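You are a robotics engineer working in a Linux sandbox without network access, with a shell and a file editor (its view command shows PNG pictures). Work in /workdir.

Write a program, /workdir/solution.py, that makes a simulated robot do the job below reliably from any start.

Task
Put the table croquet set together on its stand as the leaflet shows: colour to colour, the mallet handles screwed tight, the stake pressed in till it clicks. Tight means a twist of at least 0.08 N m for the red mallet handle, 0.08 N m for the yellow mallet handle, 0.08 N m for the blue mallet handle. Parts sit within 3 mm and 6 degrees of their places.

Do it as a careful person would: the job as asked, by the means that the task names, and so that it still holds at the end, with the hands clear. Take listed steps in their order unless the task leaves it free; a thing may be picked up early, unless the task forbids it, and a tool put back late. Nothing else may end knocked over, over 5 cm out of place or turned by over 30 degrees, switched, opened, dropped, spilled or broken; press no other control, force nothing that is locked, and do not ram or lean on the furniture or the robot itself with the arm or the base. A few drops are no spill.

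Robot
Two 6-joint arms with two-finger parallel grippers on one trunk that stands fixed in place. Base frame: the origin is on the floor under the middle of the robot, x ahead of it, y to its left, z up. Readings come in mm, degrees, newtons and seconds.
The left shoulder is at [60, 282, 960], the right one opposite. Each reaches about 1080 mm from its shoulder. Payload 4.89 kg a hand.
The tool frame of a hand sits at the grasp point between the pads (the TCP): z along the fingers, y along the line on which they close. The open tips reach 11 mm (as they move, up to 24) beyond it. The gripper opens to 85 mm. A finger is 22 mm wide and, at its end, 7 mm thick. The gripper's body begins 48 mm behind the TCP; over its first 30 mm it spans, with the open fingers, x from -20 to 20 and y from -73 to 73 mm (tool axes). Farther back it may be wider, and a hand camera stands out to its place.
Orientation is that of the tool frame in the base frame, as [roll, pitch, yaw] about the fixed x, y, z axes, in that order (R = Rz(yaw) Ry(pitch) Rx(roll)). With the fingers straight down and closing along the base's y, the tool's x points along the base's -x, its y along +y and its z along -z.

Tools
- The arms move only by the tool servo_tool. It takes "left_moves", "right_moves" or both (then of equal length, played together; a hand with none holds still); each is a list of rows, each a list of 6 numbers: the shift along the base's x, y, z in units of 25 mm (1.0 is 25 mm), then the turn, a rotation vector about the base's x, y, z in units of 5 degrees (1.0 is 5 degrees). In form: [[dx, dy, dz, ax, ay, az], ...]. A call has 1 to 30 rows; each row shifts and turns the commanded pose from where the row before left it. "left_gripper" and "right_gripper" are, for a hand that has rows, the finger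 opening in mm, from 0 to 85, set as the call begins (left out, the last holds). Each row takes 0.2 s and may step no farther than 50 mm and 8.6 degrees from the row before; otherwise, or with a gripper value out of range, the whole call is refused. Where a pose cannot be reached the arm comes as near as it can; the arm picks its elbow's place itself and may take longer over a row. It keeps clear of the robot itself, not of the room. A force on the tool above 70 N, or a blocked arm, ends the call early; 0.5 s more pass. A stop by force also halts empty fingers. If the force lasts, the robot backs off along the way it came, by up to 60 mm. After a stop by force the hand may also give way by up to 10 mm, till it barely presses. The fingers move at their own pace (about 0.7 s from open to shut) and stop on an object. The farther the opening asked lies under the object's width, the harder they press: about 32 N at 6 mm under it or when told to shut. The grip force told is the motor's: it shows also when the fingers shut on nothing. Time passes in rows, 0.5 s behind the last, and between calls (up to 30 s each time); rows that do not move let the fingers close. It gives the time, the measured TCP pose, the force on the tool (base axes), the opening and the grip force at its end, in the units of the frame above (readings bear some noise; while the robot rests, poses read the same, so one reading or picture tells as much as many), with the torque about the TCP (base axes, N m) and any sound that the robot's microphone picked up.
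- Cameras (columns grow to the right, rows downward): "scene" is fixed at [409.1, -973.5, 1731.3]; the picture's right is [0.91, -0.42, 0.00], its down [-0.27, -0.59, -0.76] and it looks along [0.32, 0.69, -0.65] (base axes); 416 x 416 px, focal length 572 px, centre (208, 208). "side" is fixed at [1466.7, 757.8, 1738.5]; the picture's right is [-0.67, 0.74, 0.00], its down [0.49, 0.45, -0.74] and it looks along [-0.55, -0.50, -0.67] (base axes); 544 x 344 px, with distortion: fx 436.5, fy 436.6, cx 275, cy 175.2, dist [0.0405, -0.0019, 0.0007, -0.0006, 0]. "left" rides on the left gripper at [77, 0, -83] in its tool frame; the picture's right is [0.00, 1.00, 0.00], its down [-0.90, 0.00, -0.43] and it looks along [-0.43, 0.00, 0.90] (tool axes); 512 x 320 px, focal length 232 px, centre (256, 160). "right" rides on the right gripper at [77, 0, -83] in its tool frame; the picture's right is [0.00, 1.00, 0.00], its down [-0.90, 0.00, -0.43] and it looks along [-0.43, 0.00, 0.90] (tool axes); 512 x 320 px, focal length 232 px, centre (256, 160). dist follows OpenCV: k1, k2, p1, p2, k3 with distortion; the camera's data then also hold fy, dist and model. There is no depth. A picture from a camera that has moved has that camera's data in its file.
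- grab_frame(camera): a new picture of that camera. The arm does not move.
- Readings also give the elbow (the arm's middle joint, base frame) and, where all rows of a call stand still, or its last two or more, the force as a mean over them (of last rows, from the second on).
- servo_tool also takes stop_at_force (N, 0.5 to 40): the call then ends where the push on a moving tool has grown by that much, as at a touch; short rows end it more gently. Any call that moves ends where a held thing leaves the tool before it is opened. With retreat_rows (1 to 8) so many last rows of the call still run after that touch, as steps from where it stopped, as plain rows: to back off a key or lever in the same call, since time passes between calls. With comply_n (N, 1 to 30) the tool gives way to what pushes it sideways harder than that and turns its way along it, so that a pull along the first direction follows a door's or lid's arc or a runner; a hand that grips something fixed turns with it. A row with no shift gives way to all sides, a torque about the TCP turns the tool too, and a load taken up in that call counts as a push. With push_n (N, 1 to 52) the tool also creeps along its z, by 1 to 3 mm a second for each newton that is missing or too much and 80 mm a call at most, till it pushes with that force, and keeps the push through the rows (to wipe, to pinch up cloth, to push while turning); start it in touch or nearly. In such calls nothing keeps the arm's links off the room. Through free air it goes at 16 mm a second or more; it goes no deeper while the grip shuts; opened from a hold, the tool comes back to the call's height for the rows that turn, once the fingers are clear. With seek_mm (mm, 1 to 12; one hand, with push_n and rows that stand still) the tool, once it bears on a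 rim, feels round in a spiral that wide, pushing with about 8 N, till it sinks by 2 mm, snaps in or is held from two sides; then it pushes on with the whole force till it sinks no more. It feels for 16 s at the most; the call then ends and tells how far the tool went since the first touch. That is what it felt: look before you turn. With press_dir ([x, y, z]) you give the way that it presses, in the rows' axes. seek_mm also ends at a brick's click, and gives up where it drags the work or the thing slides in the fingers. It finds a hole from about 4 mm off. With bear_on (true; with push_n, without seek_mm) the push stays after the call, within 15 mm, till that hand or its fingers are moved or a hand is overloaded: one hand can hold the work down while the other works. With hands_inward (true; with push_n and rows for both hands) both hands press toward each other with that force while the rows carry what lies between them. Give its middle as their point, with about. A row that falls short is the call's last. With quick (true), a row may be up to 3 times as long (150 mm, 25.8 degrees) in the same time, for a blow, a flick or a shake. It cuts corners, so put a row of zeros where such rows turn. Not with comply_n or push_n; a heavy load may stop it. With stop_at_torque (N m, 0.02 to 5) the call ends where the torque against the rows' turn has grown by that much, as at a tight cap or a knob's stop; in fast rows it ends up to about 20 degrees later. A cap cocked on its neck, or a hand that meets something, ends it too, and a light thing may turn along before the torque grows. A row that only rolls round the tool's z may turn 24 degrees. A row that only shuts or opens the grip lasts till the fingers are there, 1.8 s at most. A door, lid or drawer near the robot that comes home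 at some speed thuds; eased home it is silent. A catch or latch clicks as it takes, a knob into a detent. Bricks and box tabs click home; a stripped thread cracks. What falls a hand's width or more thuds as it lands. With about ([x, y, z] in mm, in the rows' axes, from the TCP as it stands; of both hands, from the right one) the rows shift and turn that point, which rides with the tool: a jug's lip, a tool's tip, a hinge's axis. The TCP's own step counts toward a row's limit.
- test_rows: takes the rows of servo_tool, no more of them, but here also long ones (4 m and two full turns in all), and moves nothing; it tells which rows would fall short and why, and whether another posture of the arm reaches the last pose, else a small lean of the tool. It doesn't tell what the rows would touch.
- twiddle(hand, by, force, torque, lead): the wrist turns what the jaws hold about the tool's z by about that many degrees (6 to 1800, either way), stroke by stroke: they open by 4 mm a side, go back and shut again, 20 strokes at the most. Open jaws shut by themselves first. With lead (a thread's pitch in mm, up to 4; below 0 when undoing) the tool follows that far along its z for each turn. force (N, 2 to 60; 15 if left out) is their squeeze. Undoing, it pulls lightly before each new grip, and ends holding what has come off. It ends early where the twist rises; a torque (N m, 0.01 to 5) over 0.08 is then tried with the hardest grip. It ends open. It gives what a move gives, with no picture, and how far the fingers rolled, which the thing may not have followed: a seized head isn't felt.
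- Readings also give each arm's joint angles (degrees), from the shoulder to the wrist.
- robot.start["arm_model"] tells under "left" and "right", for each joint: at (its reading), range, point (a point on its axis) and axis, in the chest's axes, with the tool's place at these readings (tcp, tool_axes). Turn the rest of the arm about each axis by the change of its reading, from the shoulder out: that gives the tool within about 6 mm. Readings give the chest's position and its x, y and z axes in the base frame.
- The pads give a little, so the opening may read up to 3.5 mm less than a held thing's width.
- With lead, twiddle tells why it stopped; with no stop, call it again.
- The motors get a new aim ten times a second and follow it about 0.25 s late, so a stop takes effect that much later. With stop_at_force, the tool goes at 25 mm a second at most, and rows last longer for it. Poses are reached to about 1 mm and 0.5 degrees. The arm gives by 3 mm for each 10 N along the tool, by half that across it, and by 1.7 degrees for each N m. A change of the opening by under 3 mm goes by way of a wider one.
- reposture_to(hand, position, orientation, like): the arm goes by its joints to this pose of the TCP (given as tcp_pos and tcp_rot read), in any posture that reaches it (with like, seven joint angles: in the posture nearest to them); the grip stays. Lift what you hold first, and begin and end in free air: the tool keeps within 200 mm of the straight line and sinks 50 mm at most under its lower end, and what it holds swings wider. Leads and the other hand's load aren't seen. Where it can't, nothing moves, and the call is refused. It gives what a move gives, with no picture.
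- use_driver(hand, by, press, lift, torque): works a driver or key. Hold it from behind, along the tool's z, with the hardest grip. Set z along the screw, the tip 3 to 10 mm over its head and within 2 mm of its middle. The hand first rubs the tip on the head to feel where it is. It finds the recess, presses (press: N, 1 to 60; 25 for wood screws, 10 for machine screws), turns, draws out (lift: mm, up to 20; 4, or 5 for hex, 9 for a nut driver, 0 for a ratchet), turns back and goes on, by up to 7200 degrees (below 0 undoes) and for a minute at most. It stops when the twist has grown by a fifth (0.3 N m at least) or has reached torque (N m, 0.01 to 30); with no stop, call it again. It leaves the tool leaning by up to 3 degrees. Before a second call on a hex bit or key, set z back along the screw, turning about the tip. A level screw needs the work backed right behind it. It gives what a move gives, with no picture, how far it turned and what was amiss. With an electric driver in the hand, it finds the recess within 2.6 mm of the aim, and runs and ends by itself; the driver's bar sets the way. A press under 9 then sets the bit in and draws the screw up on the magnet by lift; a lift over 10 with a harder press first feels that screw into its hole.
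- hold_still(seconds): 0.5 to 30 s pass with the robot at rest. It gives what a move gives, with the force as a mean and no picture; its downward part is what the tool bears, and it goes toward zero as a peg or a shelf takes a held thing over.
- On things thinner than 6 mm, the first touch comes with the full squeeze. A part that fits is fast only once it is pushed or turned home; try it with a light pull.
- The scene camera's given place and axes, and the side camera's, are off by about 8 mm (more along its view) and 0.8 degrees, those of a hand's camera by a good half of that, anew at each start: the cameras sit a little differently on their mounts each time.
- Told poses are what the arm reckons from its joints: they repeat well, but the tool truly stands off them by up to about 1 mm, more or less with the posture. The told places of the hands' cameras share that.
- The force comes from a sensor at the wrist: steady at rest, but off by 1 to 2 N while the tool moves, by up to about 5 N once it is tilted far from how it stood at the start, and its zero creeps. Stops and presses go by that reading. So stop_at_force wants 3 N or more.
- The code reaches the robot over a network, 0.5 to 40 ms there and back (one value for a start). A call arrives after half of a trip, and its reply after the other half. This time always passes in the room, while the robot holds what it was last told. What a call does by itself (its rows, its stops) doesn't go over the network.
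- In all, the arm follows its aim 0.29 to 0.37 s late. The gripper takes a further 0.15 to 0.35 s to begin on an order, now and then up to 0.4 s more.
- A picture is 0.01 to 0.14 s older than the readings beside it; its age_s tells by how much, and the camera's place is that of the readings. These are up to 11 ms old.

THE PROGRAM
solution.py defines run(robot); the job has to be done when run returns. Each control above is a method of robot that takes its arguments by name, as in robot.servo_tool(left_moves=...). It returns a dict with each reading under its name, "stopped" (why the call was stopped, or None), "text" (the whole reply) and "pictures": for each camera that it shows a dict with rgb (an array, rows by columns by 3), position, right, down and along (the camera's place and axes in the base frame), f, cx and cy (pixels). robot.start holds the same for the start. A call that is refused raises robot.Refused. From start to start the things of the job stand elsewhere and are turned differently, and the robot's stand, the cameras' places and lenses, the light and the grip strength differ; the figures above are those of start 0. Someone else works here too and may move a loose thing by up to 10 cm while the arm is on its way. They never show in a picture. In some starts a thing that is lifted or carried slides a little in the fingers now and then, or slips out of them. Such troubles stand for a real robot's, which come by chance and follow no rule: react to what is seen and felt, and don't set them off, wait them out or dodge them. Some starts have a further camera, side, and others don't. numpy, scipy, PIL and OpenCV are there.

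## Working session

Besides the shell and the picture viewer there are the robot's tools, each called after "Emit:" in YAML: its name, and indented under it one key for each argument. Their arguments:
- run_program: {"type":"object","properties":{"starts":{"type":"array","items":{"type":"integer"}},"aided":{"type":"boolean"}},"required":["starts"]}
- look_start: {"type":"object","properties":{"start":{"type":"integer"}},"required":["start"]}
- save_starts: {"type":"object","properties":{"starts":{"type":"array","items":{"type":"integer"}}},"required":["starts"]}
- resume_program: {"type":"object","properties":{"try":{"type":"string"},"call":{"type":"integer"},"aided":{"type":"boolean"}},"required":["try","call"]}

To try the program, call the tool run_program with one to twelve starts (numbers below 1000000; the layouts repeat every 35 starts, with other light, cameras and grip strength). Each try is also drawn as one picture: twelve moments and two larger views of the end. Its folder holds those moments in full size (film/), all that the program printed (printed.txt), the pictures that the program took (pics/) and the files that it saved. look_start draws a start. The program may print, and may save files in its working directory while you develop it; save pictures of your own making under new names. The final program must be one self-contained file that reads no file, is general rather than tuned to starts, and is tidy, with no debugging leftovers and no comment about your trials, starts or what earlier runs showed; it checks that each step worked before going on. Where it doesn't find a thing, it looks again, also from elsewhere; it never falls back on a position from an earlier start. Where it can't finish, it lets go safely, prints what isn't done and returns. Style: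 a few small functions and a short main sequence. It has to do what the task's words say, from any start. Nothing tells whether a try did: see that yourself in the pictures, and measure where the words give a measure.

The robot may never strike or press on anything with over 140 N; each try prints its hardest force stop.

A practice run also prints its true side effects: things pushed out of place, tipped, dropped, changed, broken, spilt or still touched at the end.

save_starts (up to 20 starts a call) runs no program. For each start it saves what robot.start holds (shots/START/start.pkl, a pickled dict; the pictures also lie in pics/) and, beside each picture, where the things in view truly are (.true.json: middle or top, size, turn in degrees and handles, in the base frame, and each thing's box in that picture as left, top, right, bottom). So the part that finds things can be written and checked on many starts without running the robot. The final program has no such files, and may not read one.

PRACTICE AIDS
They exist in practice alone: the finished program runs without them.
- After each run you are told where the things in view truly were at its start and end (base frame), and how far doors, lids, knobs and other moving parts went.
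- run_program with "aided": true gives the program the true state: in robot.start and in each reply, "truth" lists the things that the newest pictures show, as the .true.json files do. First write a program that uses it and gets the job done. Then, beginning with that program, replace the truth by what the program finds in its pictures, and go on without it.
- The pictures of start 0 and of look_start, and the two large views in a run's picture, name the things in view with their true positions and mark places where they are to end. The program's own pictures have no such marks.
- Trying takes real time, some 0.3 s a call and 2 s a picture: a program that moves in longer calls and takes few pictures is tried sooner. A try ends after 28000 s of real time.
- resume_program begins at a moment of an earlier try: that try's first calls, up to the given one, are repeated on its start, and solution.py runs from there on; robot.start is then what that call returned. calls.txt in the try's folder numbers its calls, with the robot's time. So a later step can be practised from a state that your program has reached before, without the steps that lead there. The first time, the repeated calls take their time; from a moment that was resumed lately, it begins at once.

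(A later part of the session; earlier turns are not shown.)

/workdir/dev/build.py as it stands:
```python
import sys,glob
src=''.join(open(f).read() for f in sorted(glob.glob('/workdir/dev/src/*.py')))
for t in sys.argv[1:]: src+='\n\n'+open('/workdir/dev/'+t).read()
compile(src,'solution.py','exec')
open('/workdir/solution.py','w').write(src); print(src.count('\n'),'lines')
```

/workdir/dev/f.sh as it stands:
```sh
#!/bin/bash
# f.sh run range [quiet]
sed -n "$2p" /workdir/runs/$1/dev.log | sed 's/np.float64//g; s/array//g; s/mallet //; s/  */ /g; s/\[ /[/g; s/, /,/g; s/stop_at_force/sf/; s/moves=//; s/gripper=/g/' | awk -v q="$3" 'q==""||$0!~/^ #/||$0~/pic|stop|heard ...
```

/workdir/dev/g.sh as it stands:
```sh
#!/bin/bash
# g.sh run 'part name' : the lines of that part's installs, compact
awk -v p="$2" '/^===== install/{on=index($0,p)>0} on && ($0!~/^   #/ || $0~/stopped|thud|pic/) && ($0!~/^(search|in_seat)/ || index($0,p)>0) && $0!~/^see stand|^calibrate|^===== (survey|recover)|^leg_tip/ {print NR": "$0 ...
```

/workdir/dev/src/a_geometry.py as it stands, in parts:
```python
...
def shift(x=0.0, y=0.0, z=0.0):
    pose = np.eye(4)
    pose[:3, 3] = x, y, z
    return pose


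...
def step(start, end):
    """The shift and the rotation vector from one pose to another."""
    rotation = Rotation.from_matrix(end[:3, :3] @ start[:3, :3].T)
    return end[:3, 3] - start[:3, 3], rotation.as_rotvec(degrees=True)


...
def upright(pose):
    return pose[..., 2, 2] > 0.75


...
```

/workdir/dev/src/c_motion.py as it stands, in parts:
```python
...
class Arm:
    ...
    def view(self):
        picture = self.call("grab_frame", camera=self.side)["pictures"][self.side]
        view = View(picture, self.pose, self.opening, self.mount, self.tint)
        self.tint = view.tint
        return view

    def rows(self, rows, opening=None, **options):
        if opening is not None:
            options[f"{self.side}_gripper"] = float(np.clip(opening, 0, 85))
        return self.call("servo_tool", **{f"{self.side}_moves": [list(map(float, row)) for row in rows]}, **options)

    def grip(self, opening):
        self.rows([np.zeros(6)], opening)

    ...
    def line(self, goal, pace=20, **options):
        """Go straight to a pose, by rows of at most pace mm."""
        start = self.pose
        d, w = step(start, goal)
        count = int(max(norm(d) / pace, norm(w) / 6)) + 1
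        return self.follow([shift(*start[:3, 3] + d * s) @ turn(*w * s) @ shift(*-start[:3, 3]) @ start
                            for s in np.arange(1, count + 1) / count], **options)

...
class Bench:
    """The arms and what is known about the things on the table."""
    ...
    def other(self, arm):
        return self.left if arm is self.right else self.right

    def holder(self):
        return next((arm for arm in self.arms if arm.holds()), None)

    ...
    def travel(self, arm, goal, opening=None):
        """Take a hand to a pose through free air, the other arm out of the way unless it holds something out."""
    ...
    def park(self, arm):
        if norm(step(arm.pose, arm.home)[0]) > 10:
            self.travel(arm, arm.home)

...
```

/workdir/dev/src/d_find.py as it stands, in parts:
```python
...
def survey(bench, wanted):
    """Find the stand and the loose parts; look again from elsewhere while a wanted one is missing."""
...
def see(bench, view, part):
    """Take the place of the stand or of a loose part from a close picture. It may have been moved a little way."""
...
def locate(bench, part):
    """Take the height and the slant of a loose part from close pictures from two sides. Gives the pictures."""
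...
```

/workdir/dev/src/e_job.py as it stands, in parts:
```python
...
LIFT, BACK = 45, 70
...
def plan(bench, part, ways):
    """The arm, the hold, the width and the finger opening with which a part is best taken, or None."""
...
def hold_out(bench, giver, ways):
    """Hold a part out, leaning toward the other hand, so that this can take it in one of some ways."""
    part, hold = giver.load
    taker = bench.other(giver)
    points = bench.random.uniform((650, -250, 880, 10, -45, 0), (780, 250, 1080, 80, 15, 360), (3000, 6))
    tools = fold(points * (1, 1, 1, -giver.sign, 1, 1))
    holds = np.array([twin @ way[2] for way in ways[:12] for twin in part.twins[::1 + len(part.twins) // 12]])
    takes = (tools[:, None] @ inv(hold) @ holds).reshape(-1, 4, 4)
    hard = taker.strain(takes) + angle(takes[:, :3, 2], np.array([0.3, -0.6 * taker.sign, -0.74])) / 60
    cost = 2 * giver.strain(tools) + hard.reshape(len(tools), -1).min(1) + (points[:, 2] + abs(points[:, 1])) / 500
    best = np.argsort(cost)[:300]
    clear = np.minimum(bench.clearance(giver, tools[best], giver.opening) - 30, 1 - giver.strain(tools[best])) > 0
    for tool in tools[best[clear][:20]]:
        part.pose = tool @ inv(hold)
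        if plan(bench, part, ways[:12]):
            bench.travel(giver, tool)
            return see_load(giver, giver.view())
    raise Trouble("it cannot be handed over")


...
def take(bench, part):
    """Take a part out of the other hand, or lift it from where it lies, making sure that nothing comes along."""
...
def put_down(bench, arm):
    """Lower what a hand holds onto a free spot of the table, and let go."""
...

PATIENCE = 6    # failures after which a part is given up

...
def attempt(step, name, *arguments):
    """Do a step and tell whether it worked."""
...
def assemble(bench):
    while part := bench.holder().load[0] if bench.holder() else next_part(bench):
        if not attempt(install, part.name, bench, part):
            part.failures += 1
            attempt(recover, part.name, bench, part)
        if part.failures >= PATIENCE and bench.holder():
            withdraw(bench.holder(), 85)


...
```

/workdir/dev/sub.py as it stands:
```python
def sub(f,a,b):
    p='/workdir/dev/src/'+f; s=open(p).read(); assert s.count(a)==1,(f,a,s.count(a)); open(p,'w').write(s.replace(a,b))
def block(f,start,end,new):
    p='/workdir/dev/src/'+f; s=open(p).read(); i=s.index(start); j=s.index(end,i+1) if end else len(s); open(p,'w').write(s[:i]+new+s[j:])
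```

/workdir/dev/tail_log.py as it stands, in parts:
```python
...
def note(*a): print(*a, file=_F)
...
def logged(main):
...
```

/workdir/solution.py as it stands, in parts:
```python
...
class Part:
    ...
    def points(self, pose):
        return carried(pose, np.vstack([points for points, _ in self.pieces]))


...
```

```bash
cd /workdir/dev; for s in 236 242 228; do grep -h '^grasp\|see_load\|^plan\|^see hoop\|sound\|in_seat\|stopped' /workdir/runs/036_start$s/dev.log | sed 's/  */ /g; s/\[ /[/g; s/, /,/g' | cut -c1-125 | awk '/^plan/{printf "\n%s | ", $0; next} /^see hoop/{sub(/.*err/,"see"); printf "%s | ",$0; next} /^grasp/{printf "o %s | ",$NF; next} /see_load/{sub(/.*err/,"load"); printf "%s | ",$0; next} /in_seat/{ sub(/.*lean/,"lean"); sub(/at.*tilt/,"");printf "%s | ",$0; next} {printf "%s | ", substr($0,1,30)}' | sed 's/plan hoop//; s/dyaw//g; s/ w 3 o 21//' | cut -c1-260; done; echo;  W=150 ./g.sh 036_start237 'hoop' | cut -c1-150 | head -75
```

```text
 1 left hold [0.5 0. 64.6] z [0.26,0.0,-0.97]  | see [-1.9 -1.3 0. ] tilt 0.2/2  1.1  | o 3.2 | load [-0.5 0.2 0.5] tilt 0.4/2  0.1 hold [-2.3 1.4 64.5]  |  #36 t112 Lmoves=21 stop_at_fo | sound hold [-2.3 1.4 64.4]  | lean 1.7  1.7/2  -0.1  | 
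 2 left hold [-0. 0. 64.5] z [-0.0,0.0,-1.0]  | see [-1. 0.5 0. ] tilt 0.1/2  1.5  | o 3.2 | load [-0.1 0.6 0.3] tilt 0.4/1  0.6 hold [0.2 1.5 64.8]  | lean -2.6  2.6/3  -0.3  | 
 3 right hold [0. 0. 64.5] z [0.0,0.0,-1.0]  | see [-0.3 1. 0. ] tilt 0.0/2  -0.2  | o 2.8 | load [1.1 1.8 0. ] tilt 0.3/0  -0.3 hold [1.1 0.7 64.7]  | lean -5.6  5.6/6  -0.0  | lean 1.2  1.2/1  -0.0  | 
 4 right hold [-0. 0. 64.5] z [-0.0,0.0,-1.0]  | see [-0.5 -2.6 0. ] tilt 0.1/2  -0.6  | o 2.8 | load [0.9 1.8 0.3] tilt 0.1/1  -0.4 hold [-2.1 1.1 64.6]  |  #93 t216 Rmoves=21 stop_at_fo | sound hold [-2.1 1.1 64.4]  | lean -0.7  0.7/1  0.0  | lean 1.2  1.2/2

 1 right hold [-0. 0. 64.5] z [-0.0,0.0,-1.0]  | see [-2.4 -1.2 0. ] tilt 0.1/2  -1.6  | o 3.2 | load [0.5 -0.3 -0.3] tilt 0.2/1  -0.1 hold [-0.3 1.6 65.2]  | lean 1.3  1.3/2  0.6  | 
 2 right hold [0.5 0. 64.6] z [0.26,0.0,-0.97]  | see [-1.5 -4.1 0. ] tilt 0.2/2  -2.1  | o 3.2 | load [1. 0.1 -0.1] tilt 0.2/1  -0.2 hold [-3.3 1.6 64.6]  |  #50 t127 Rmoves=21 stop_at_fo | sound hold [-3.3 1.6 64.5]  | lean 1.8  1.8/2  -0.3  | 
 3 right hold [-1. 0. 64.8] z [-0.5,0.0,-0.87]  | see [-1.6 -2.1 0. ] tilt 0.2/2  -0.4  | o 3.2 | load [0.3 0.7 0.5] tilt 0.1/1  -0.2 hold [-1.4 0.8 65.3]  |  #71 t168 Rmoves=21 stop_at_fo | sound hold [-1.4 0.8 65.1]  | lean 2.0  2.0/2  -0.1  | 
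 4 right hold [-1.4 0. 65.1] z [-0.71,0.0,-0.71]  | see [-2.3 -0.6 0. ] tilt 0.1/3  0.1  | 
 4 right hold [1.4 -0. 65.1] z [0.71,-0.0,-0.71]  | see [-2.3 -0.6 0. ] tilt 0.1/3  -0.2  | o 3.6 | load [-0.4 -0.7 0.4] tilt 0.2/1  -0.0 hold [1.2 0.2 64.8]  | lean 1.3  1.3/1  -0.4  | lean 2.1  2.1/2  0.5  | lean 2.4  2.4/2  -0.5  | lean 2.5  2.5/2  -0.5  | 

 1 left hold [-0. 0. 64.5] z [-0.0,0.0,-1.0]  | see [-1.2 -0.2 0. ] tilt 0.0/2  0.3  | o 2.9 | load [1.7 -0.9 -0.1] tilt 0.3/1  0.3 hold [0.2 -1.7 64.3]  | lean -3.8  3.8/4  0.1  | lean 1.4  1.4/1  0.2  | 
 2 right hold [-0. 0. 64.5] z [-0.0,0.0,-1.0]  | see [-1.8 -2. 0. ] tilt 0.0/2  -0.5  | o 2.9 | load [0.5 -0.2 0.3] tilt 0.2/1  -0.1 hold [0.9 -0.3 64.5]  | lean 2.2  2.2/3  0.2  | 
 3 right hold [-0. 0. 64.5] z [-0.0,0.0,-1.0]  | see [-2.4 -1.3 0. ] tilt 0.0/2  -0.8  | o 3.2 | load [-0.4 -0.2 -0.2] tilt 0.2/1  -0.3 hold [1.3 -0.7 64.4]  | lean -2.8  2.8/2  0.2  | 
 4 right hold [-0. 0. 64.5] z [-0.0,0.0,-1.0]  | see [-2.4 -1.5 0. ] tilt 0.0/2  -0.8  | o 3.2 | load [0.5 -0.2 0.6] tilt 0.2/2  -0.4 hold [0.6 -0.6 64. ]  | lean 3.1  3.1/4  0.2  | lean -2.7  2.7/2  0.3  | lean 1.6  1.6/1  0.1  | lean 2.7  2.7/3  0.2  | lean 

1: ===== install hoop 1 real 1
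(pic 0 1 2 3 4 5 6 7 8 9) 54: search hoop 1 [0.63,0.66,0.57,0.48,0.44,0.33] [752. -346. 782.] tilt 0 
55: search hoop 2 [0.63,0.57,0.47,0.44,0.34,0.24] [752. -235. 782.] tilt 0 
56: search hoop 3 [0.57,0.47,0.44,0.34,0.24,0.21] [677. -345. 782.] tilt 0 
57: search hoop 4 [0.47,0.34,0.24,0.21,0.2,0.2] [677. -236. 782.] tilt 0 
59: plan hoop 1 right hold [-0.5 0. 64.6] z [-0.26,0.0,-0.97] w 3 o 21 
(pic 10) 62: see hoop 1 [0.65] at [752. -235. 782.] err [-2. 0.5 0. ] tilt 0.1/2 dyaw 0.7 
66: grasp hoop 1 tare -1.0 o 3.3 
(pic 11) 72: see_load [] at [922. -46. 839.] err [1.5 0.9 0.1] tilt 0.2/2 dyaw -0.2 hold [0.7 2.1 65.1] 
(pic 12) 82: in_seat hoop 1 [0.66] [-0. 0.1 -0. ] lean 3.5 at [908. -45. 794.] err [-0.2 2.4 -0.1] tilt 3.5/4 dyaw -0.1 
(pic 13) 89: in_seat hoop 1 [0.64] [-0. -0.1 -0. ] lean -2.3 at [911. -45. 794.] err [0.2 2.4 -0.1] tilt 2.3/3 dyaw -0.3 
90: ===== install hoop 2 real 184
91: plan hoop 2 right hold [1. -0. 64.8] z [0.5,-0.0,-0.87] w 3 o 21 
(pic 14) 95: see hoop 2 [0.94] at [677. -235. 782.] err [-1.9 0.1 0. ] tilt 0.0/2 dyaw -0.1 
99: grasp hoop 2 tare -1.0 o 3.3 
102: #54 t144 R18 -> [919.5,16.0,871.2] [-180,-30,90] F [2.1,-0.5,1.4] o 0.0 LEFT
103: FAILED it slipped out of the fingers
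(pic 15 16 17 18 19 20) 133: search hoop 2 [0.69,0.89,0.43,0.34,0.27,0.3] [751. -346. 782.] tilt 0 [2.4s]
134: search hoop 3 [0.89,0.43,0.34,0.27,0.3,0.27] [901. 14. 771.] tilt 92 [2.3s]
135: search hoop 4 [0.43,0.27,0.26,0.23,0.25,0.23] [676. -345. 782.] tilt 0 
137: in_seat hoop 1 [0.66] [-0.1 0.1 0.2] lean -2.3 at [911. -47. 794.] err [-0.2 0.1 0.1] tilt 2.3/3 dyaw -0.0 
138: ===== install hoop 2 real 266
(pic 21) 141: see hoop 2 [0.92] at [901. 14. 769.] err [0.3 -0.7 -0.9] tilt 92.0/90 dyaw 0.2 
(pic 22) 144: see hoop 2 [0.93] at [901. 15. 770.] err [-0.4 -0.2 0.4] tilt 92.0/90 dyaw -0.4 
145: locate hoop 2 at [901. 15. 770.] err [-0.1 -0.2 -0.1] tilt 90.4/90 dyaw -0.1 
146: plan hoop 2 left hold [-23.7 11.8 15. ] z [0.19,-0.84,-0.5] w 3 o 11 [2.8s]
(pic 23) 149: study hoop 2 at [901. 14. 770.] err [-0. -0.6 -0.1] tilt 90.4/90 dyaw -0.1 
153: grasp hoop 2 tare 1.0 o 3.3 [3.3s]
156: plan hoop 2 right hold [-1. 0. 64.8] z [-0.5,0.0,-0.87] w 3 o 21 
(pic 24) 159: see_load [0.32] at [745. -16. 904.] err [0.4 1.3 0.6] tilt 65.3/64 dyaw -0.1 hold [-24.9 11.1 14.8] 
160: hold_out left [750.6 11. 884.5] z [0.48,-0.68,-0.55] 
161: plan hoop 2 right hold [-1. 0. 64.8] z [-0.5,0.0,-0.87] w 3 o 21 
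(pic 25) 164: study hoop 2 at [745. -16. 904.] err [0.4 1.1 0.5] tilt 65.3/64 dyaw 0.9 
168: grasp hoop 2 tare -2.0 o 3.5 
(pic 26) 175: see_load [] at [920. 11. 839.] err [-0.4 -0. -1.2] tilt 0.3/0 dyaw -0.2 hold [0.6 0.1 64.2] 
(pic 27) 186: in_seat hoop 2 [0.8] [0. -0.2 0. ] lean -2.1 at [911. 11. 794.] err [0.4 0.2 0. ] tilt 2.1/2 dyaw -0.3 
187: ===== install hoop 3 real 388
188: plan hoop 3 left hold [7.1 0. 73.6] z [-0.71,0.0,-0.71] w 3 o 21 
(pic 28) 194: see hoop 3 [0.78] at [751. -347. 782.] err [-2. -2.2 0. ] tilt 0.0/2 dyaw 0.2 
198: grasp hoop 3 tare -0.4 o 3.5 
(pic 29) 204: see_load [] at [919. 111. 839.] err [-3.2 4.8 -0.1] tilt 0.2/3 dyaw -0.1 hold [0.9 -2.3 73.3] 
207: #111 t294 L21 sf=4 -> [924.1,104.5,833.6] [179,-45,-91] F [1.5,1.6,1.5] o 3.5 STOP
209: sound hold [0.9 -2.3 73.6] 
(pic 30) 217: in_seat hoop 3 [0.04] [-0. -0. -0.] lean -1.4 at [911. 106. 794.] err [25.4 7.2 32. ] tilt 1.4/90 dyaw 1.2 
218: FAILED it does not sit in its place
(pic 31 32 33 34 35 36) 250: search hoop 3 [0.63,0.84,0.33,0.33,0.33,0.2] [887. 98. 762.] tilt 90 
251: search hoop 4 [0.64,0.33,0.2,0.31,0.35,0.12] [677. -346. 782.] tilt 0 
253: in_seat hoop 1 [0.62] [-0.4 0.1 0.1] lean -1.4 at [911. -46. 794.] err [0.2 0.6 0.1] tilt 1.4/3 dyaw 0.1 
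254: in_seat hoop 2 [0.69] [-0.5 0.3 0.2] lean -1.5 at [911. 12. 794.] err [-0.1 0.5 0.2] tilt 1.5/2 dyaw 0.1 
255: ===== install hoop 3 real 501
(pic 37) 258: see hoop 3 [0.91] at [887. 99. 763.] err [0.5 -0.4 0.6] tilt 90.0/90 dyaw 0.1 
(pic 38) 261: see hoop 3 [0.96] at [887. 99. 763.] err [0.6 -0.3 0.7] tilt 90.0/90 dyaw 0.2 
262: locate hoop 3 at [887. 99. 763.] err [0.5 -0.4 0.9] tilt 90.1/90 dyaw 0.2 
263: plan hoop 3 left hold [-21. 24.5 30. ] z [-0.0,-1.0,-0.0] w 3 o 11 
(pic 39) 266: study hoop 3 at [887. 99. 763.] err [0.5 -0.4 0.9] tilt 90.1/90 dyaw 0.2 
268: #140 t367 L5 sf=6 -> [890.7,119.3,783.4] [180,0,179] F [0.7,-0.1,1.3] o 10.8 STOP
271: grasp hoop 3 tare -0.9 o 3.3 [2.1s]
272: #143 t372 L5 -> [890.9,119.5,787.3] [-180,0,179] F [1.4,0.2,0.2] o 2.0 LEFT
273: FAILED it slipped out of the fingers
(pic 40 41 42 43 44 45) 303: search hoop 3 [0.61,0.84,0.44,0.34,0.32,0.22] [887. 98. 763.] tilt 90 
304: search hoop 4 [0.61,0.44,0.22,0.23,0.22,0.25] [676. -345. 782.] tilt 0 
306: in_seat hoop 1 [0.65] [-0.2 0.1 0.1] lean -2.5 at [911. -47. 794.] err [-0.3 0.1 0.1] tilt 2.5/3 dyaw 0.0 
307: in_seat hoop 2 [0.67] [-0.2 0.1 0.1] lean -2.4 at [911. 11. 794.] err [-0.4 0.1 0.1] tilt 2.5/2 dyaw 0.0 
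308: ===== install hoop 3 real 592
(pic 46) 311: see hoop 3 [0.91] at [887. 98. 763.] err [-0.1 -0. 0.7] tilt 90.0/90 dyaw -0.1 
(pic 47) 314: see hoop 3 [0.95] at [887. 98. 763.] err [-0.3 -0.4 1.1] tilt 90.0/90 dyaw 0.0 
315: locate hoop 3 at [887. 98. 762.] err [-0.2 -0.1 0.3] tilt 90.2/90 dyaw -0.1 
316: plan hoop 3 left hold [-21. 24.5 38. ] z [-0.0,-1.0,-0.0] w 3 o 11 
(pic 48) 319: study hoop 3 at [887. 98. 762.] err [-0.1 -0.2 0.4] tilt 90.2/90 dyaw -0.0 
321: #163 t429 L5 sf=6 -> [882.8,119.6,783.5] [-180,0,179] F [0.9,-0.3,0.6] o 10.8 STOP
324: grasp hoop 3 tare -0.2 o 3.3 [2.2s]
325: #166 t434 L5 -> [883.0,119.3,786.6] [-180,0,179] F [1.2,-0.2,-0.5] o 2.0 LEFT
326: FAILED it slipped out of the fingers
(pic 49 50 51 52 53 54) 356: search hoop 3 [0.68,0.85,0.34,0.33,0.25,0.22] [677. -346. 782.] tilt 0 
357: search hoop 4 [0.85,0.34,0.33,0.25,0.22,0.25] [887. 98. 763.] tilt 90 
```

```bash
cd /workdir/dev; W=150 ./g.sh 036_start237 'hoop' | cut -c1-150 | tail -n +76 | grep -v 'in_seat\|search'; echo; W=140 ./f.sh 036_start237 267,272; for r in /workdir/runs/0[23]*_start*; do awk -v r=$(basename $r | sed 's/_start/_/') '/^plan hoop/{h=$0; sub(/.*hold/,"",h); sub(/ w 3.*/,"",h)} /push_n=12.*gripper/{o=$0; sub(/.*->/,"",o); sub(/F .* o/,"o",o); n=1; next} n==1&&/^grasp/{n=2;next} n>=2&&n<4{ if($0~/left the tool|FAILED/){print r,"LOST@"n-1,h,o; n=0} else n++; next} n==4{print r,"ok",h,o; n=0}' $r/dev.log; done | sed 's/  */ /g; s/, /,/g' | cut -c1-130
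```

```text
361: ===== install hoop 3 real 680
(pic 55) 364: see hoop 3 [0.91] at [887. 98. 763.] err [0.7 0.3 0.7] tilt 90.0/90 dyaw -0.1 
(pic 56) 367: see hoop 3 [0.95] at [887. 98. 763.] err [0.6 0.2 0.9] tilt 90.0/90 dyaw -0.0 
368: locate hoop 3 at [887. 98. 763.] err [0.7 0.3 0.5] tilt 90.3/90 dyaw -0.1 
369: plan hoop 3 left hold [-21. 24.5 38. ] z [-0.0,-1.0,-0.0] w 3 o 11 
(pic 57) 372: study hoop 3 at [887. 98. 763.] err [0.6 0.1 0.5] tilt 90.3/90 dyaw -0.1 
376: grasp hoop 3 tare -0.7 o 3.3 
379: plan hoop 3 right hold [-18.3 11.8 29. ] z [-0.19,-0.84,-0.5] w 3 o 21 
(pic 58) 382: see_load [0.76] at [703. -34. 897.] err [0.7 0.2 1. ] tilt 89.7/89 dyaw 0.5 hold [-22.8 20.7 37.8] 
383: hold_out left [685.9 -14.4 914.5] z [0.11,-0.18,-0.98] 
384: plan hoop 3 NO PLAN of 722 [3.7s]
386: plan hoop 3 NO PLAN of 12 
388: plan hoop 3 right hold [21. 12.1 29. ] z [-0.0,-0.87,-0.5] w 3 o 21 
(pic 59) 391: see_load [0.77] at [787. 4. 865.] err [-0.5 0.7 1. ] tilt 72.9/72 dyaw -0.3 hold [-22.8 20.7 37.9] 
392: hold_out left [765.9 -0.7 886.9] z [0.14,-0.27,-0.95] 
393: plan hoop 3 NO PLAN of 722 [2.8s]
395: plan hoop 3 NO PLAN of 12 
398: plan hoop 3 right hold [-23.7 11.8 29. ] z [0.19,-0.84,-0.5] w 3 o 21 
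(pic 60) 401: see_load [0.74] at [713. 73. 878.] err [-0.9 0.4 1. ] tilt 75.1/75 dyaw -0.4 hold [-23.3 20.7 37.4] 
402: hold_out left [681.9 71. 880.5] z [0.7,-0.2,-0.69] 
403: plan hoop 3 NO PLAN of 722 [4.0s]
404: plan hoop 3 NO PLAN of 722 [3.1s]
405: plan hoop 3 right hold [23.7 11.8 29. ] z [-0.19,-0.84,-0.5] w 3 o 21 
(pic 61) 408: see_load [0.64] at [688. -33. 935.] err [-0.6 0.1 1.6] tilt 87.2/87 dyaw 0.3 hold [-23.3 20.6 37.7] 
409: hold_out left [662.9 -23. 949.8] z [0.26,-0.19,-0.95] 
410: plan hoop 3 NO PLAN of 722 [2.7s]
411: plan hoop 3 NO PLAN of 722 [3.0s]
412: plan hoop 3 right hold [-18.3 11.8 29. ] z [-0.19,-0.84,-0.5] w 3 o 21 
(pic 62) 415: see_load [0.79] at [791. -28. 874.] err [-0.2 0.3 1.4] tilt 79.2/79 dyaw 0.1 hold [-23.3 20.6 37.8] 
416: hold_out left [765.6 -25.8 892.8] z [0.2,-0.2,-0.96] 
417: plan hoop 3 NO PLAN of 722 [3.3s]
418: plan hoop 3 NO PLAN of 722 [3.0s]
419: plan hoop 3 NO PLAN of 12 
424: plan hoop 3 right hold [-23.7 11.8 29. ] z [0.19,-0.84,-0.5] w 3 o 21 
(pic 63) 427: see_load [0.79] at [733. 103. 876.] err [0.2 0.5 1. ] tilt 87.1/87 dyaw 0.3 hold [-23.5 20.5 37.6] 
428: hold_out left [711.2 119. 892.1] z [0.19,-0.23,-0.95] 
429: plan hoop 3 NO PLAN of 722 [2.9s]
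430: grasp TROUBLE no way was found to take it [0.76,0.77,0.74,0.64,0.79,0.79]
431: FAILED no way was found to take it
434: #203 t560 L6 sf=4 -> [675.4,-0.3,763.9] [-180,0,180] F [1.0,0.3,1.5] o 2.9 STOP
437: put_down left 
472: ===== install hoop 3 real 861
(pic 70) 475: see hoop 3 [0.97] at [679. -21. 743.] err [0. -0.4 1.3] tilt 90.0/90 dyaw -0.3 
(pic 71) 478: see hoop 3 [0.96] at [679. -22. 743.] err [0.3 -0.6 1.1] tilt 90.0/90 dyaw -0.4 
479: locate hoop 3 at [679. -21. 743.] err [0.2 -0.4 0.8] tilt 90.2/90 dyaw -0.4 
480: plan hoop 3 right hold [21. 24.5 22. ] z [-0.0,-1.0,-0.0] w 3 o 11 [3.3s]
(pic 72) 483: study hoop 3 at [679. -21. 743.] err [0.2 -0.5 0.8] tilt 90.2/90 dyaw -0.3 
485: #226 t622 R5 sf=6 -> [690.7,-42.9,763.8] [180,0,180] F [-0.3,-0.8,1.0] o 10.8 STOP
494: see hoop 3 [0.0,0.98,0.85,0.29,0.33,0.28,0.13] at [668. 69. 743.] err [-0.3 -0.5 1.5] tilt 90.0/90 dyaw -0.1 
(pic 74) 497: see hoop 3 [0.97] at [668. 69. 743.] err [0. -0.6 0.9] tilt 90.0/90 dyaw 0.1 
498: locate hoop 3 at [668. 70. 742.] err [-0.1 -0.2 -0.2] tilt 90.0/90 dyaw -0.1 
499: plan hoop 3 left hold [-21. 24.5 22. ] z [-0.0,-1.0,-0.0] w 3 o 11 [2.2s]
(pic 75) 503: study hoop 3 at [668. 69. 742.] err [-0. -0.8 0.1] tilt 90.0/90 dyaw -0.1 
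505: #240 t656 L5 sf=6 -> [678.5,90.4,764.0] [179,0,-176] F [1.4,-0.2,0.9] o 10.8 STOP
508: grasp hoop 3 tare 0.1 o 3.3 [6.8s]
509: #243 t662 L5 -> [678.3,90.9,773.6] [179,0,-176] F [1.5,0.4,-0.4] o 2.0 LEFT
510: FAILED it slipped out of the fingers
546: ===== install hoop 3 real 984
(pic 82) 549: see hoop 3 [0.96] at [668. 68. 743.] err [0.7 -0.2 0.8] tilt 90.0/90 dyaw -0.2 
(pic 83) 552: see hoop 3 [0.97] at [667. 68. 743.] err [0.3 -0.2 0.9] tilt 90.0/90 dyaw -0.2 
553: locate hoop 3 at [668. 68. 743.] err [0.6 -0.2 0.8] tilt 90.5/90 dyaw -0.2 
554: plan hoop 3 left hold [-21. 24.5 22. ] z [-0.0,-1.0,-0.0] w 3 o 11 [2.4s]
(pic 84) 557: study hoop 3 at [668. 68. 743.] err [0.8 -0.4 0.8] tilt 90.5/90 dyaw -0.2 
559: #264 t720 L5 sf=6 -> [677.9,89.3,763.7] [180,0,-176] F [0.9,0.5,1.0] o 10.8 STOP
562: grasp hoop 3 tare -0.3 o 3.3 [2.9s]
565: plan hoop 3 right hold [-18.3 11.8 29. ] z [-0.19,-0.84,-0.5] w 3 o 21 
(pic 85) 568: see_load [0.81] at [762. -29. 874.] err [-0. 0.9 1.5] tilt 78.9/78 dyaw -0.1 hold [-22.5 20.4 22.2] 
569: hold_out left [735.6 -13. 884.9] z [0.35,-0.21,-0.91] 
570: plan hoop 3 NO PLAN of 722 [4.1s]
571: plan hoop 3 NO PLAN of 722 [3.0s]
572: plan hoop 3 NO PLAN of 12 
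577: plan hoop 3 right hold [21. 12.1 29. ] z [-0.0,-0.87,-0.5] w 3 o 21 
(pic 86) 580: see_load [0.42] at [804. -35. 935.] err [-0.2 0.8 1.3] tilt 74.7/74 dyaw -0.5 hold [-23. 20.3 22.2] 
581: hold_out left [774.9 -23.9 946.2] z [0.35,-0.21,-0.91] 
582: plan hoop 3 NO PLAN of 722 [3.1s]
583: plan hoop 3 NO PLAN of 722 [3.8s]
584: plan hoop 3 NO PLAN of 12 
585: plan hoop 3 right hold [-18.3 11.8 29. ] z [-0.19,-0.84,-0.5] w 3 o 21 
(pic 87) 588: see_load [0.79] at [691. -72. 889.] err [-0.3 0.4 1. ] tilt 95.2/95 dyaw -0.1 hold [-23.4 20.3 22.3] 
589: hold_out left [666.5 -49.3 892.7] z [0.65,-0.18,-0.74] 
590: plan hoop 3 right hold [25.8 20.7 -4.2] z [-0.19,-0.84,0.5] w 3 o 21 [4.0s]
(pic 88) 593: study hoop 3 at [692. -72. 889.] err [-0.2 0.4 1. ] tilt 95.2/95 dyaw 0.0 
599: plan hoop 3 NO PLAN of 12 
600: plan hoop 3 right hold [-18.3 11.8 29. ] z [-0.19,-0.84,-0.5] w 3 o 21 
(pic 89) 604: see_load [0.61] at [778. -15. 931.] err [-0.3 0.9 1.6] tilt 84.0/85 dyaw -0.7 hold [-25.3 20.6 22.4] 
605: hold_out left [758.2 10.6 943. ] z [0.34,-0.28,-0.9] 
606: plan hoop 3 NO PLAN of 722 [3.0s]
607: plan hoop 3 NO PLAN of 722 [3.1s]
608: plan hoop 3 NO PLAN of 12 
610: plan hoop 3 right hold [-21. 12.1 29. ] z [-0.0,-0.87,-0.5] w 3 o 21 
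(pic 90) 613: see_load [0.81] at [731. -29. 869.] err [-0.4 -0.2 1.5] tilt 106.5/107 dyaw 0.1 hold [-25.8 20.4 22.5] 
614: hold_out left [718.5 0.4 883.3] z [0.51,-0.26,-0.82] 
615: plan hoop 3 right hold [23.7 11.8 1. ] z [-0.19,-0.84,0.5] w 3 o 21 [4.2s]
(pic 91) 618: study hoop 3 at [731. -29. 869.] err [0.5 0.7 1.2] tilt 106.5/107 dyaw 0.9 
622: grasp hoop 3 tare -0.0 o 3.3 [31.3s]
626: plan hoop 3 left hold [-1. 0. 64.8] z [-0.5,0.0,-0.87] w 3 o 21 
(pic 92) 629: see_load [0.84] at [701. 92. 923.] err [-0.1 0.1 1. ] tilt 93.5/93 dyaw -0.4 hold [24.2 11. 0.4] 
630: hold_out right [695.2 54.5 942.7] z [-0.22,0.41,-0.89] 
631: plan hoop 3 left hold [-1. 0. 64.8] z [-0.5,0.0,-0.87] w 3 o 21 
(pic 93) 634: study hoop 3 at [702. 92. 923.] err [0.5 0.5 0.8] tilt 93.5/93 dyaw -0.4 
638: grasp hoop 3 tare 3.9 o 3.3 
(pic 94) 646: see_load [] at [919. 107. 839.] err [-0.8 0.7 -0.4] tilt 0.2/0 dyaw -0.1 hold [-2.5 -0.4 64.8] 
656: ===== install hoop 4 real 1263
657: plan hoop 4 left hold [1. 0. 64.8] z [0.5,0.0,-0.87] w 3 o 21 
(pic 96) 660: see hoop 4 [0.71] at [677. -345. 782.] err [-1.3 0.9 0. ] tilt 0.3/2 dyaw 1.1 
664: grasp hoop 4 tare -0.1 o 3.5 
(pic 97) 670: see_load [] at [921. 163. 839.] err [0. -0.1 0.5] tilt 0.0/0 dyaw 0.4 hold [-0.8 -0.3 64.7] 
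693: real time 1317 cpu 230

 #139 t364 L4 -> [890.4,119.1,827.1] [180,0,179] F [0.7,0.0,0.9] o 10.8
 #140 t367 L5 sf=6 -> [890.7,119.3,783.4] [180,0,179] F [0.7,-0.1,1.3] o 10.8 stopped in row 5 (left hand): the force on the tool changed by
 #141 t369 L3 push_n=12 -> [890.6,119.2,783.3] [180,0,179] F [-2.1,0.6,10.8] o 10.8
 #142 t371 L8 push_n=12 Lg2.0 -> [891.0,118.4,783.3] [-180,0,179] F [-0.8,-1.0,12.5] o 3.3
grasp hoop 3 tare -0.9 o 3.3 [2.1s]
 #143 t372 L5 -> [890.9,119.5,787.3] [-180,0,179] F [1.4,0.2,0.2] o 2.0 stopped in row 4 (left hand): the held thing left the tool; the comm

033_237 ok [-7.1 0. 73.6] z [0.71,-0.0,-0.71] [827.1,-128.3,764.5] [-180,8,-89] o 3.3
033_239 ok [ 5. -0. 75.2] z [-0.5,0.0,-0.87] [798.5,-137.0,765.2] [-177,2,-109] o 3.1
034_236 ok [ 0. -0. 76.5] z [-0.0,0.0,-1.0] [713.3,-65.7,763.8] [180,0,-167] o 2.8
034_237 ok [-7.1 0. 73.6] z [0.71,-0.0,-0.71] [717.3,-103.3,763.6] [180,0,112] o 3.3
034_237 ok [-2.6 0. 76.2] z [0.26,-0.0,-0.97] [832.1,-144.1,763.5] [-180,0,176] o 2.9
034_241 ok [-2.6 0. 76.2] z [0.26,-0.0,-0.97] [707.9,-185.3,772.9] [-174,-3,113] o 3.2
034_242 ok [-7.1 0. 73.6] z [0.71,-0.0,-0.71] [695.0,-259.8,772.2] [179,0,-111] o 2.9
034_242 ok [-5. 0. 75.2] z [0.5,-0.0,-0.87] [744.8,-393.1,786.1] [-179,0,86] o 3.2
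034_242 ok [-5. 0. 75.2] z [0.5,-0.0,-0.87] [750.0,-364.4,786.0] [-179,0,86] o 2.9
035_242 ok [ 0. -0. 76.5] z [-0.0,0.0,-1.0] [772.9,-216.6,773.6] [-174,7,-128] o 2.9
036_237 LOST@1 [-21. 24.5 30. ] z [-0.0,-1.0,-0.0] [891.0,118.4,783.3] [-180,0,179] o 3.3
036_237 LOST@1 [-21. 24.5 38. ] z [-0.0,-1.0,-0.0] [883.2,119.2,783.2] [-180,0,179] o 3.3
036_237 LOST@1 [-21. 24.5 22. ] z [-0.0,-1.0,-0.0] [678.7,87.9,763.5] [179,0,-176] o 3.3
036_237 ok [-18.3 11.8 29. ] z [-0.19,-0.84,-0.5] [678.0,88.8,763.5] [-180,0,-176] o 3.3
```

```bash
cd /workdir/dev; cat > tail_nip.py <<'E'
def _nip(robot):
    bench = Bench(robot); survey(bench, bench.parts)
    part = next(p for p in bench.parts if p.kind == 'hoop')
    take(bench, part); put_down(bench, bench.holder())
    old = [p for p in bench.parts if p.kind == 'hoop']
    survey(bench, [part])
    part = next(p for p in old if p.pose is not None and not upright(p.pose))
    Z = np.zeros(6); res = {}
    V = {'12/2': (12, 2, None, None), '12/2/3': (12, 2, 3, None), '12/1': (12, 1, None, None), '12/0': (12, 0, None, None), '4/2': (4, 2, None, None), '4/0': (4, 0, None, None),
         '25/0': (25, 0, None, None), '12/2+0': (12, 2, None, 0), '12/1/3': (12, 1, 3, None), '25/1/3': (25, 1, 3, None)}
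    for arm in bench.arms:
        bench.park(bench.other(arm))
        locate(bench, part)
        for rep in range(3):
            for name, (press, shut, ease, after) in V.items():
                ways = [(c, arm, h, w, 0) for h, w, c in part.catches if abs(h[1, 3]) > 24 and abs(h[2, 3] - 22) < 1]
                for k in range(3):
                    _, hold, _, _ = plan(bench, part, ways)
                    bench.travel(arm, part.pose @ hold @ shift(z=-BACK), 11)
                    v = arm.view(); see(bench, v, part)
                    if max(map(norm, step(arm.pose @ shift(z=BACK), part.pose @ hold))) < 12: break
                tool = part.pose @ hold
                arm.line(tool @ shift(z=-15)); arm.line(tool @ shift(z=7), stop_at_force=6)
                arm.rows([Z] * 3, push_n=press); arm.rows([Z] * 8, shut, push_n=press)
                if ease: arm.rows([Z] * 5, push_n=ease)
                o = [arm.opening]; base = arm.pose
                r = arm.line(shift(z=28) @ base, pace=10); o.append(arm.opening)
                if after is not None: arm.grip(after); o.append(arm.opening)
                if arm.opening > 2.5:
                    up = arm.pose
                    arm.rows([[0, 0, 1, 0, 0, 0], [1, 0, 0, 0, 0, 1.2], [1, 0, 0, 1.2, 0, 0], [0, 0, 0, 1.2, 0, 0], [-1, 0, 0, -1.2, 0, 0], [-1, 0, 0, -1.2, 0, 0], [0, 0, -1, 0, 0, -1.2], Z, Z]); o.append(arm.opening)
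                    arm.line(shift(z=2) @ base)
                arm.grip(11); arm.line(arm.pose @ shift(z=-BACK))
                res.setdefault((arm.side, name), []).append(int(o[-1] > 2.5)); note('NIP', arm.side, name, o)
    for k, v in res.items(): print(k, v)
run = logged(_nip)
E
python3 build.py tail_log.py tail_job.py tail_nip.py
```

```text
1660 lines
```

Emit:
run_program:
  starts: [240,237]
  aided: true

```text
start 240: the program ran to its end; ended at 151 s after 51 calls; force stops 0; side effects: none; picture: runs/037_start240/film.png
truly, at the start (base frame, mm): croquet stand middle [759.0, 57.0, 758.0], turned -82.0 degrees; red mallet head middle [919.0, 178.0, 753.0], turned 157.0 degrees; red croquet ball middle [688.0, 535.0, 764.0], turned -151.0 degrees; yellow mallet head middle [716.0, 282.0, 758.0], turned -110.0 degrees; yellow croquet ball middle [860.0, 386.0, 764.0], turned 146.0 degrees; blue mallet head middle [816.0, 476.0, 761.0], turned 127.0 degrees; blue croquet ball middle [825.0, 329.0, 764.0], turned -42.0 degrees; wire hoop middle [679.0, -185.0, 782.0], turned -89.0 degrees; wire hoop middle [754.0, -184.0, 782.0], turned -89.0 degrees; wire hoop middle [681.0, -295.0, 782.0], turned -89.0 degrees; wire hoop middle [756.0, -294.0, 782.0], turned -89.0 degrees; red mallet handle middle [867.0, -268.0, 849.0], turned -89.0 degrees; yellow mallet handle middle [865.0, -148.0, 849.0], turned -89.0 degrees; blue mallet handle middle [866.0, -208.0, 849.0], turned -89.0 degrees; striped stake middle [868.0, -328.0, 803.0], turned -89.0 degrees; croquet parts board middle [775.0, 420.0, 746.0], turned -90.0 degrees
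truly, at the end (base frame, mm): croquet stand middle [759.0, 57.0, 758.0], turned -82.0 degrees; red mallet head middle [919.0, 178.0, 753.0], turned 157.0 degrees; red croquet ball middle [688.0, 535.0, 764.0], turned -151.0 degrees; yellow mallet head middle [716.0, 282.0, 758.0], turned -110.0 degrees; yellow croquet ball middle [860.0, 386.0, 764.0], turned 146.0 degrees; blue mallet head middle [816.0, 476.0, 761.0], turned 127.0 degrees; blue croquet ball middle [825.0, 329.0, 764.0], turned -42.0 degrees; wire hoop middle [679.0, -185.0, 782.0], turned -89.0 degrees; wire hoop middle [865.0, -461.0, 742.0], turned 180.0 degrees; wire hoop middle [756.0, -294.0, 782.0], turned -89.0 degrees; red mallet handle middle [867.0, -268.0, 849.0], turned -89.0 degrees; yellow mallet handle middle [865.0, -148.0, 849.0], turned -89.0 degrees; blue mallet handle middle [866.0, -208.0, 849.0], turned -89.0 degrees; striped stake middle [868.0, -328.0, 803.0], turned -89.0 degrees; croquet parts board middle [777.0, -239.0, 751.0], turned -89.0 degrees; croquet parts board middle [775.0, 420.0, 746.0], turned -90.0 degrees
Traceback (most recent call last):
  File "solution.py", line 1559, in run
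    try: main(Spy(robot))
         ~~~~^^^^^^^^^^^^
  File "solution.py", line 1642, in _nip
    _, hold, _, _ = plan(bench, part, ways)
    ^^^^^^^^^^^^^
TypeError: cannot unpack non-iterable NoneType object

start 237: the program ran to its end; ended at 715 s after 381 calls; force stops 0; side effects: none; picture: runs/037_start237/film.png
truly, at the start (base frame, mm): croquet stand middle [852.0, 59.0, 758.0], turned 90.0 degrees; red mallet head middle [900.0, 416.0, 761.0], turned -31.0 degrees; red croquet ball middle [678.0, 167.0, 756.0], turned 14.0 degrees; yellow mallet head middle [634.0, 502.0, 758.0], turned -21.0 degrees; yellow croquet ball middle [783.0, 545.0, 756.0], turned -49.0 degrees; blue mallet head middle [604.0, 195.0, 753.0], turned 109.0 degrees; blue croquet ball middle [660.0, 317.0, 764.0], turned -116.0 degrees; wire hoop middle [679.0, -235.0, 782.0], turned -90.0 degrees; wire hoop middle [754.0, -235.0, 782.0], turned -90.0 degrees; wire hoop middle [678.0, -345.0, 782.0], turned -90.0 degrees; wire hoop middle [753.0, -345.0, 782.0], turned -90.0 degrees; red mallet handle middle [865.0, -320.0, 849.0], turned -90.0 degrees; yellow mallet handle middle [865.0, -200.0, 849.0], turned -90.0 degrees; blue mallet handle middle [865.0, -260.0, 849.0], turned -90.0 degrees; striped stake middle [865.0, -380.0, 803.0], turned -90.0 degrees; croquet parts board middle [775.0, -290.0, 751.0], turned -90.0 degrees
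truly, at the end (base frame, mm): croquet stand middle [852.0, 59.0, 758.0], turned 90.0 degrees; red mallet head middle [900.0, 416.0, 761.0], turned -31.0 degrees; red croquet ball middle [678.0, 167.0, 756.0], turned 14.0 degrees; yellow mallet head middle [634.0, 502.0, 758.0], turned -21.0 degrees; yellow croquet ball middle [783.0, 545.0, 756.0], turned -49.0 degrees; blue mallet head middle [604.0, 195.0, 753.0], turned 109.0 degrees; blue croquet ball middle [660.0, 317.0, 764.0], turned -116.0 degrees; wire hoop middle [679.0, -235.0, 782.0], turned -90.0 degrees; wire hoop middle [768.0, -44.0, 760.0], turned 90.0 degrees; wire hoop middle [678.0, -345.0, 782.0], turned -90.0 degrees; wire hoop middle [753.0, -345.0, 782.0], turned -90.0 degrees; red mallet handle middle [865.0, -320.0, 849.0], turned -90.0 degrees; yellow mallet handle middle [865.0, -200.0, 849.0], turned -90.0 degrees; blue mallet handle middle [865.0, -260.0, 849.0], turned -90.0 degrees; striped stake middle [865.0, -380.0, 803.0], turned -90.0 degrees; croquet parts board middle [775.0, -290.0, 751.0], turned -90.0 degrees
Traceback (most recent call last):
  File "solution.py", line 1559, in run
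    try: main(Spy(robot))
         ~~~~^^^^^^^^^^^^
  File "solution.py", line 1642, in _nip
    _, hold, _, _ = plan(bench, part, ways)
    ^^^^^^^^^^^^^
TypeError: cannot unpack non-iterable NoneType object
```

```bash
cd /workdir/dev; grep 'NIP\|^see hoop' /workdir/runs/037_start237/dev.log | sed 's/^see hoop . //; s/tilt.*//; s/  */ /g' | paste - - | cut -c1-150 | tail -32
```

```text
[0.97] at [659. 30. 743.] err [-0.9 -0.8 0.9] 	[0.95] at [659. 31. 743.] err [-0.5 -0.3 0.7] 
NIP left 12/2 [3.3, 2.9, 2.9]	[0.96] at [658. 30. 742.] err [-0. -0.3 0.5] 
NIP left 12/2/3 [2.9, 2.9, 2.9]	[0.95] at [657. 30. 743.] err [-0.2 -0.4 0.6] 
NIP left 12/1 [2.9, 2.9, 2.9]	[0.95] at [655. 29. 743.] err [-0.6 -0.4 1. ] 
NIP left 12/0 [3.3, 2.9, 2.9]	[0.95] at [654. 28. 743.] err [-0.3 -0.5 0.6] 
NIP left 4/2 [2.9, 2.0]	[0.96] at [654. 28. 743.] err [-0. -0.8 0.6] 
NIP left 4/0 [0.0, 0.0]	[0.95] at [654. 28. 743.] err [-0.5 -0.9 1. ] 
NIP left 25/0 [3.3, 3.3, 2.9]	[0.95] at [654. 28. 743.] err [-0.3 -0.2 0.8] 
NIP left 12/2+0 [3.3, 2.9, 0.0]	[0.96] at [653. 28. 743.] err [0. 0.1 0.8] 
NIP left 12/1/3 [3.3, 2.9, 2.9]	[0.94] at [653. 28. 743.] err [-0.7 -0.5 0.8] 
NIP left 25/1/3 [0.0, 0.0]	[0.96] at [652. 29. 742.] err [-0.4 -0.3 0.2] 
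NIP left 12/2 [2.9, 2.9, 2.9]	[0.95] at [651. 28. 743.] err [-0. -0.1 0.8] 
NIP left 12/2/3 [3.3, 2.9, 2.9]	[0.95] at [651. 28. 743.] err [-0.5 -0.2 0.7] 
NIP left 12/1 [3.3, 2.9, 2.9]	[0.94] at [650. 27. 743.] err [ 0. -0.6 0.9] 
NIP left 12/0 [3.3, 2.9, 2.9]	[0.95] at [650. 27. 743.] err [-0.2 -0.2 0.9] 
NIP left 4/2 [2.9, 2.0]	[0.96] at [650. 27. 743.] err [-0. 0. 1.] 
NIP left 4/0 [2.4, 0.0]	[0.95] at [650. 27. 743.] err [-0.6 -0.1 0.7] 
NIP left 25/0 [3.3, 2.9, 0.0]	[0.01, 0.95, 0.32, 0.33, 0.85, 0.27, 0.27] at [662. 11. 743.] err [-0. 0.1 1.4] 
[0.96] at [662. 11. 742.] err [-0.1 -0.1 0.4] 	NIP left 12/2+0 [2.9, 2.9, 2.9, 2.9]
[0.95] at [662. 11. 742.] err [-0.2 -0.2 0.5] 	NIP left 12/1/3 [2.9, 2.9, 0.0]
[0.07, 0.97, 0.87, 0.34, 0.33, 0.28, 0.17] at [668. 4. 744.] err [0.8 0.4 1.6] 	[0.96] at [668. 4. 743.] err [0.6 0.4 0.9] 
NIP left 25/1/3 [3.3, 2.9, 0.0]	[0.0, 0.94, 0.76, 0.41, 0.35, 0.29, 0.17] at [687. -44. 745.] err [-0. 0.3 2.6] 
[0.96] at [687. -44. 743.] err [-0.2 -0.3 1.4] 	NIP left 12/2 [2.9, 2.9, 2.9]
[0.96] at [686. -46. 743.] err [-0.2 -0.3 1.1] 	NIP left 12/2/3 [3.3, 3.3, 2.9]
[0.97] at [685. -46. 743.] err [ 0.4 -0.7 1.1] 	NIP left 12/1 [3.3, 3.3, 3.3]
[0.96] at [685. -46. 743.] err [-0.3 -0.2 0.8] 	NIP left 12/0 [2.9, 2.9, 2.9]
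[0.95] at [686. -46. 743.] err [-0.4 -0.3 0.7] 	NIP left 4/2 [2.9, 2.9, 2.0]
[0.02, 0.96, 0.83, 0.32, 0.35, 0.29, 0.2] at [705. -50. 744.] err [-0.5 -0.1 1.9] 	[0.95] at [706. -50. 743.] err [-0.4 -0.4 1.3] 
NIP left 4/0 [2.9, 2.9, 0.0]	[0.15, 0.95, 0.86, 0.33, 0.3, 0.28, 0.15] at [713. -64. 743.] err [-0.2 0. 1.4] 
NIP left 25/0 [3.3, 2.9, 2.9]	[0.95] at [713. -66. 743.] err [-0.1 0.1 0.8] 
NIP left 12/2+0 [3.3, 2.9, 2.9, 2.9]	[0.96] at [713. -67. 743.] err [-0.1 0.2 1. ] 
NIP left 12/1/3 [3.3, 2.9, 0.0]	[0.0, 0.78, 0.87, 0.47, 0.48, 0.14, 0.09] at [771. -43. 748.] err [ 2.9 0.7 -12.4] 
```

```bash
cd /workdir/dev; cat > e1.py <<'E'
from sub import *
sub('e_job.py','''(650, -250, 880, 10, -45, 0), (780, 250, 1080, 80, 15, 360), (3000, 6))''','''(680, -300, 850, 10, -45, 0), (800, 300, 1080, 80, 15, 360), (4000, 6))''')
sub('e_job.py','''.min(1) + (points[:, 2] + abs(points[:, 1])) / 500
    best = np.argsort(cost)[:300]''','''.min(1) + points[:, 2] / 150 + abs(points[:, 1]) / 500
    best = np.argsort(cost)[:800]''')
sub('e_job.py','''"""Hold a part out, leaning toward the other hand, so that this can take it in one of some ways."""''','''"""Hold a part out low over the table, leaning toward the other hand, so that this can take it in one of some ways."""''')
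sub('e_job.py','''PATIENCE = 6    # failures after which a part is given up''','''PATIENCE = 10   # failures after which a part is given up''')
sub('e_job.py','''            attempt(recover, part.name, bench, part)
''','''            attempt(recover, part.name, bench, part)
            part.failures += 3 * (part.pose is None)    # it has been looked for from many places
''')
E
python3 e1.py && python3 build.py tail_log.py tail_job.py && python3 -c "import ast;ast.parse(open('/workdir/solution.py').read())" && rm -rf src_bak7 && cp -r src src_bak7
```

```text
1623 lines
```

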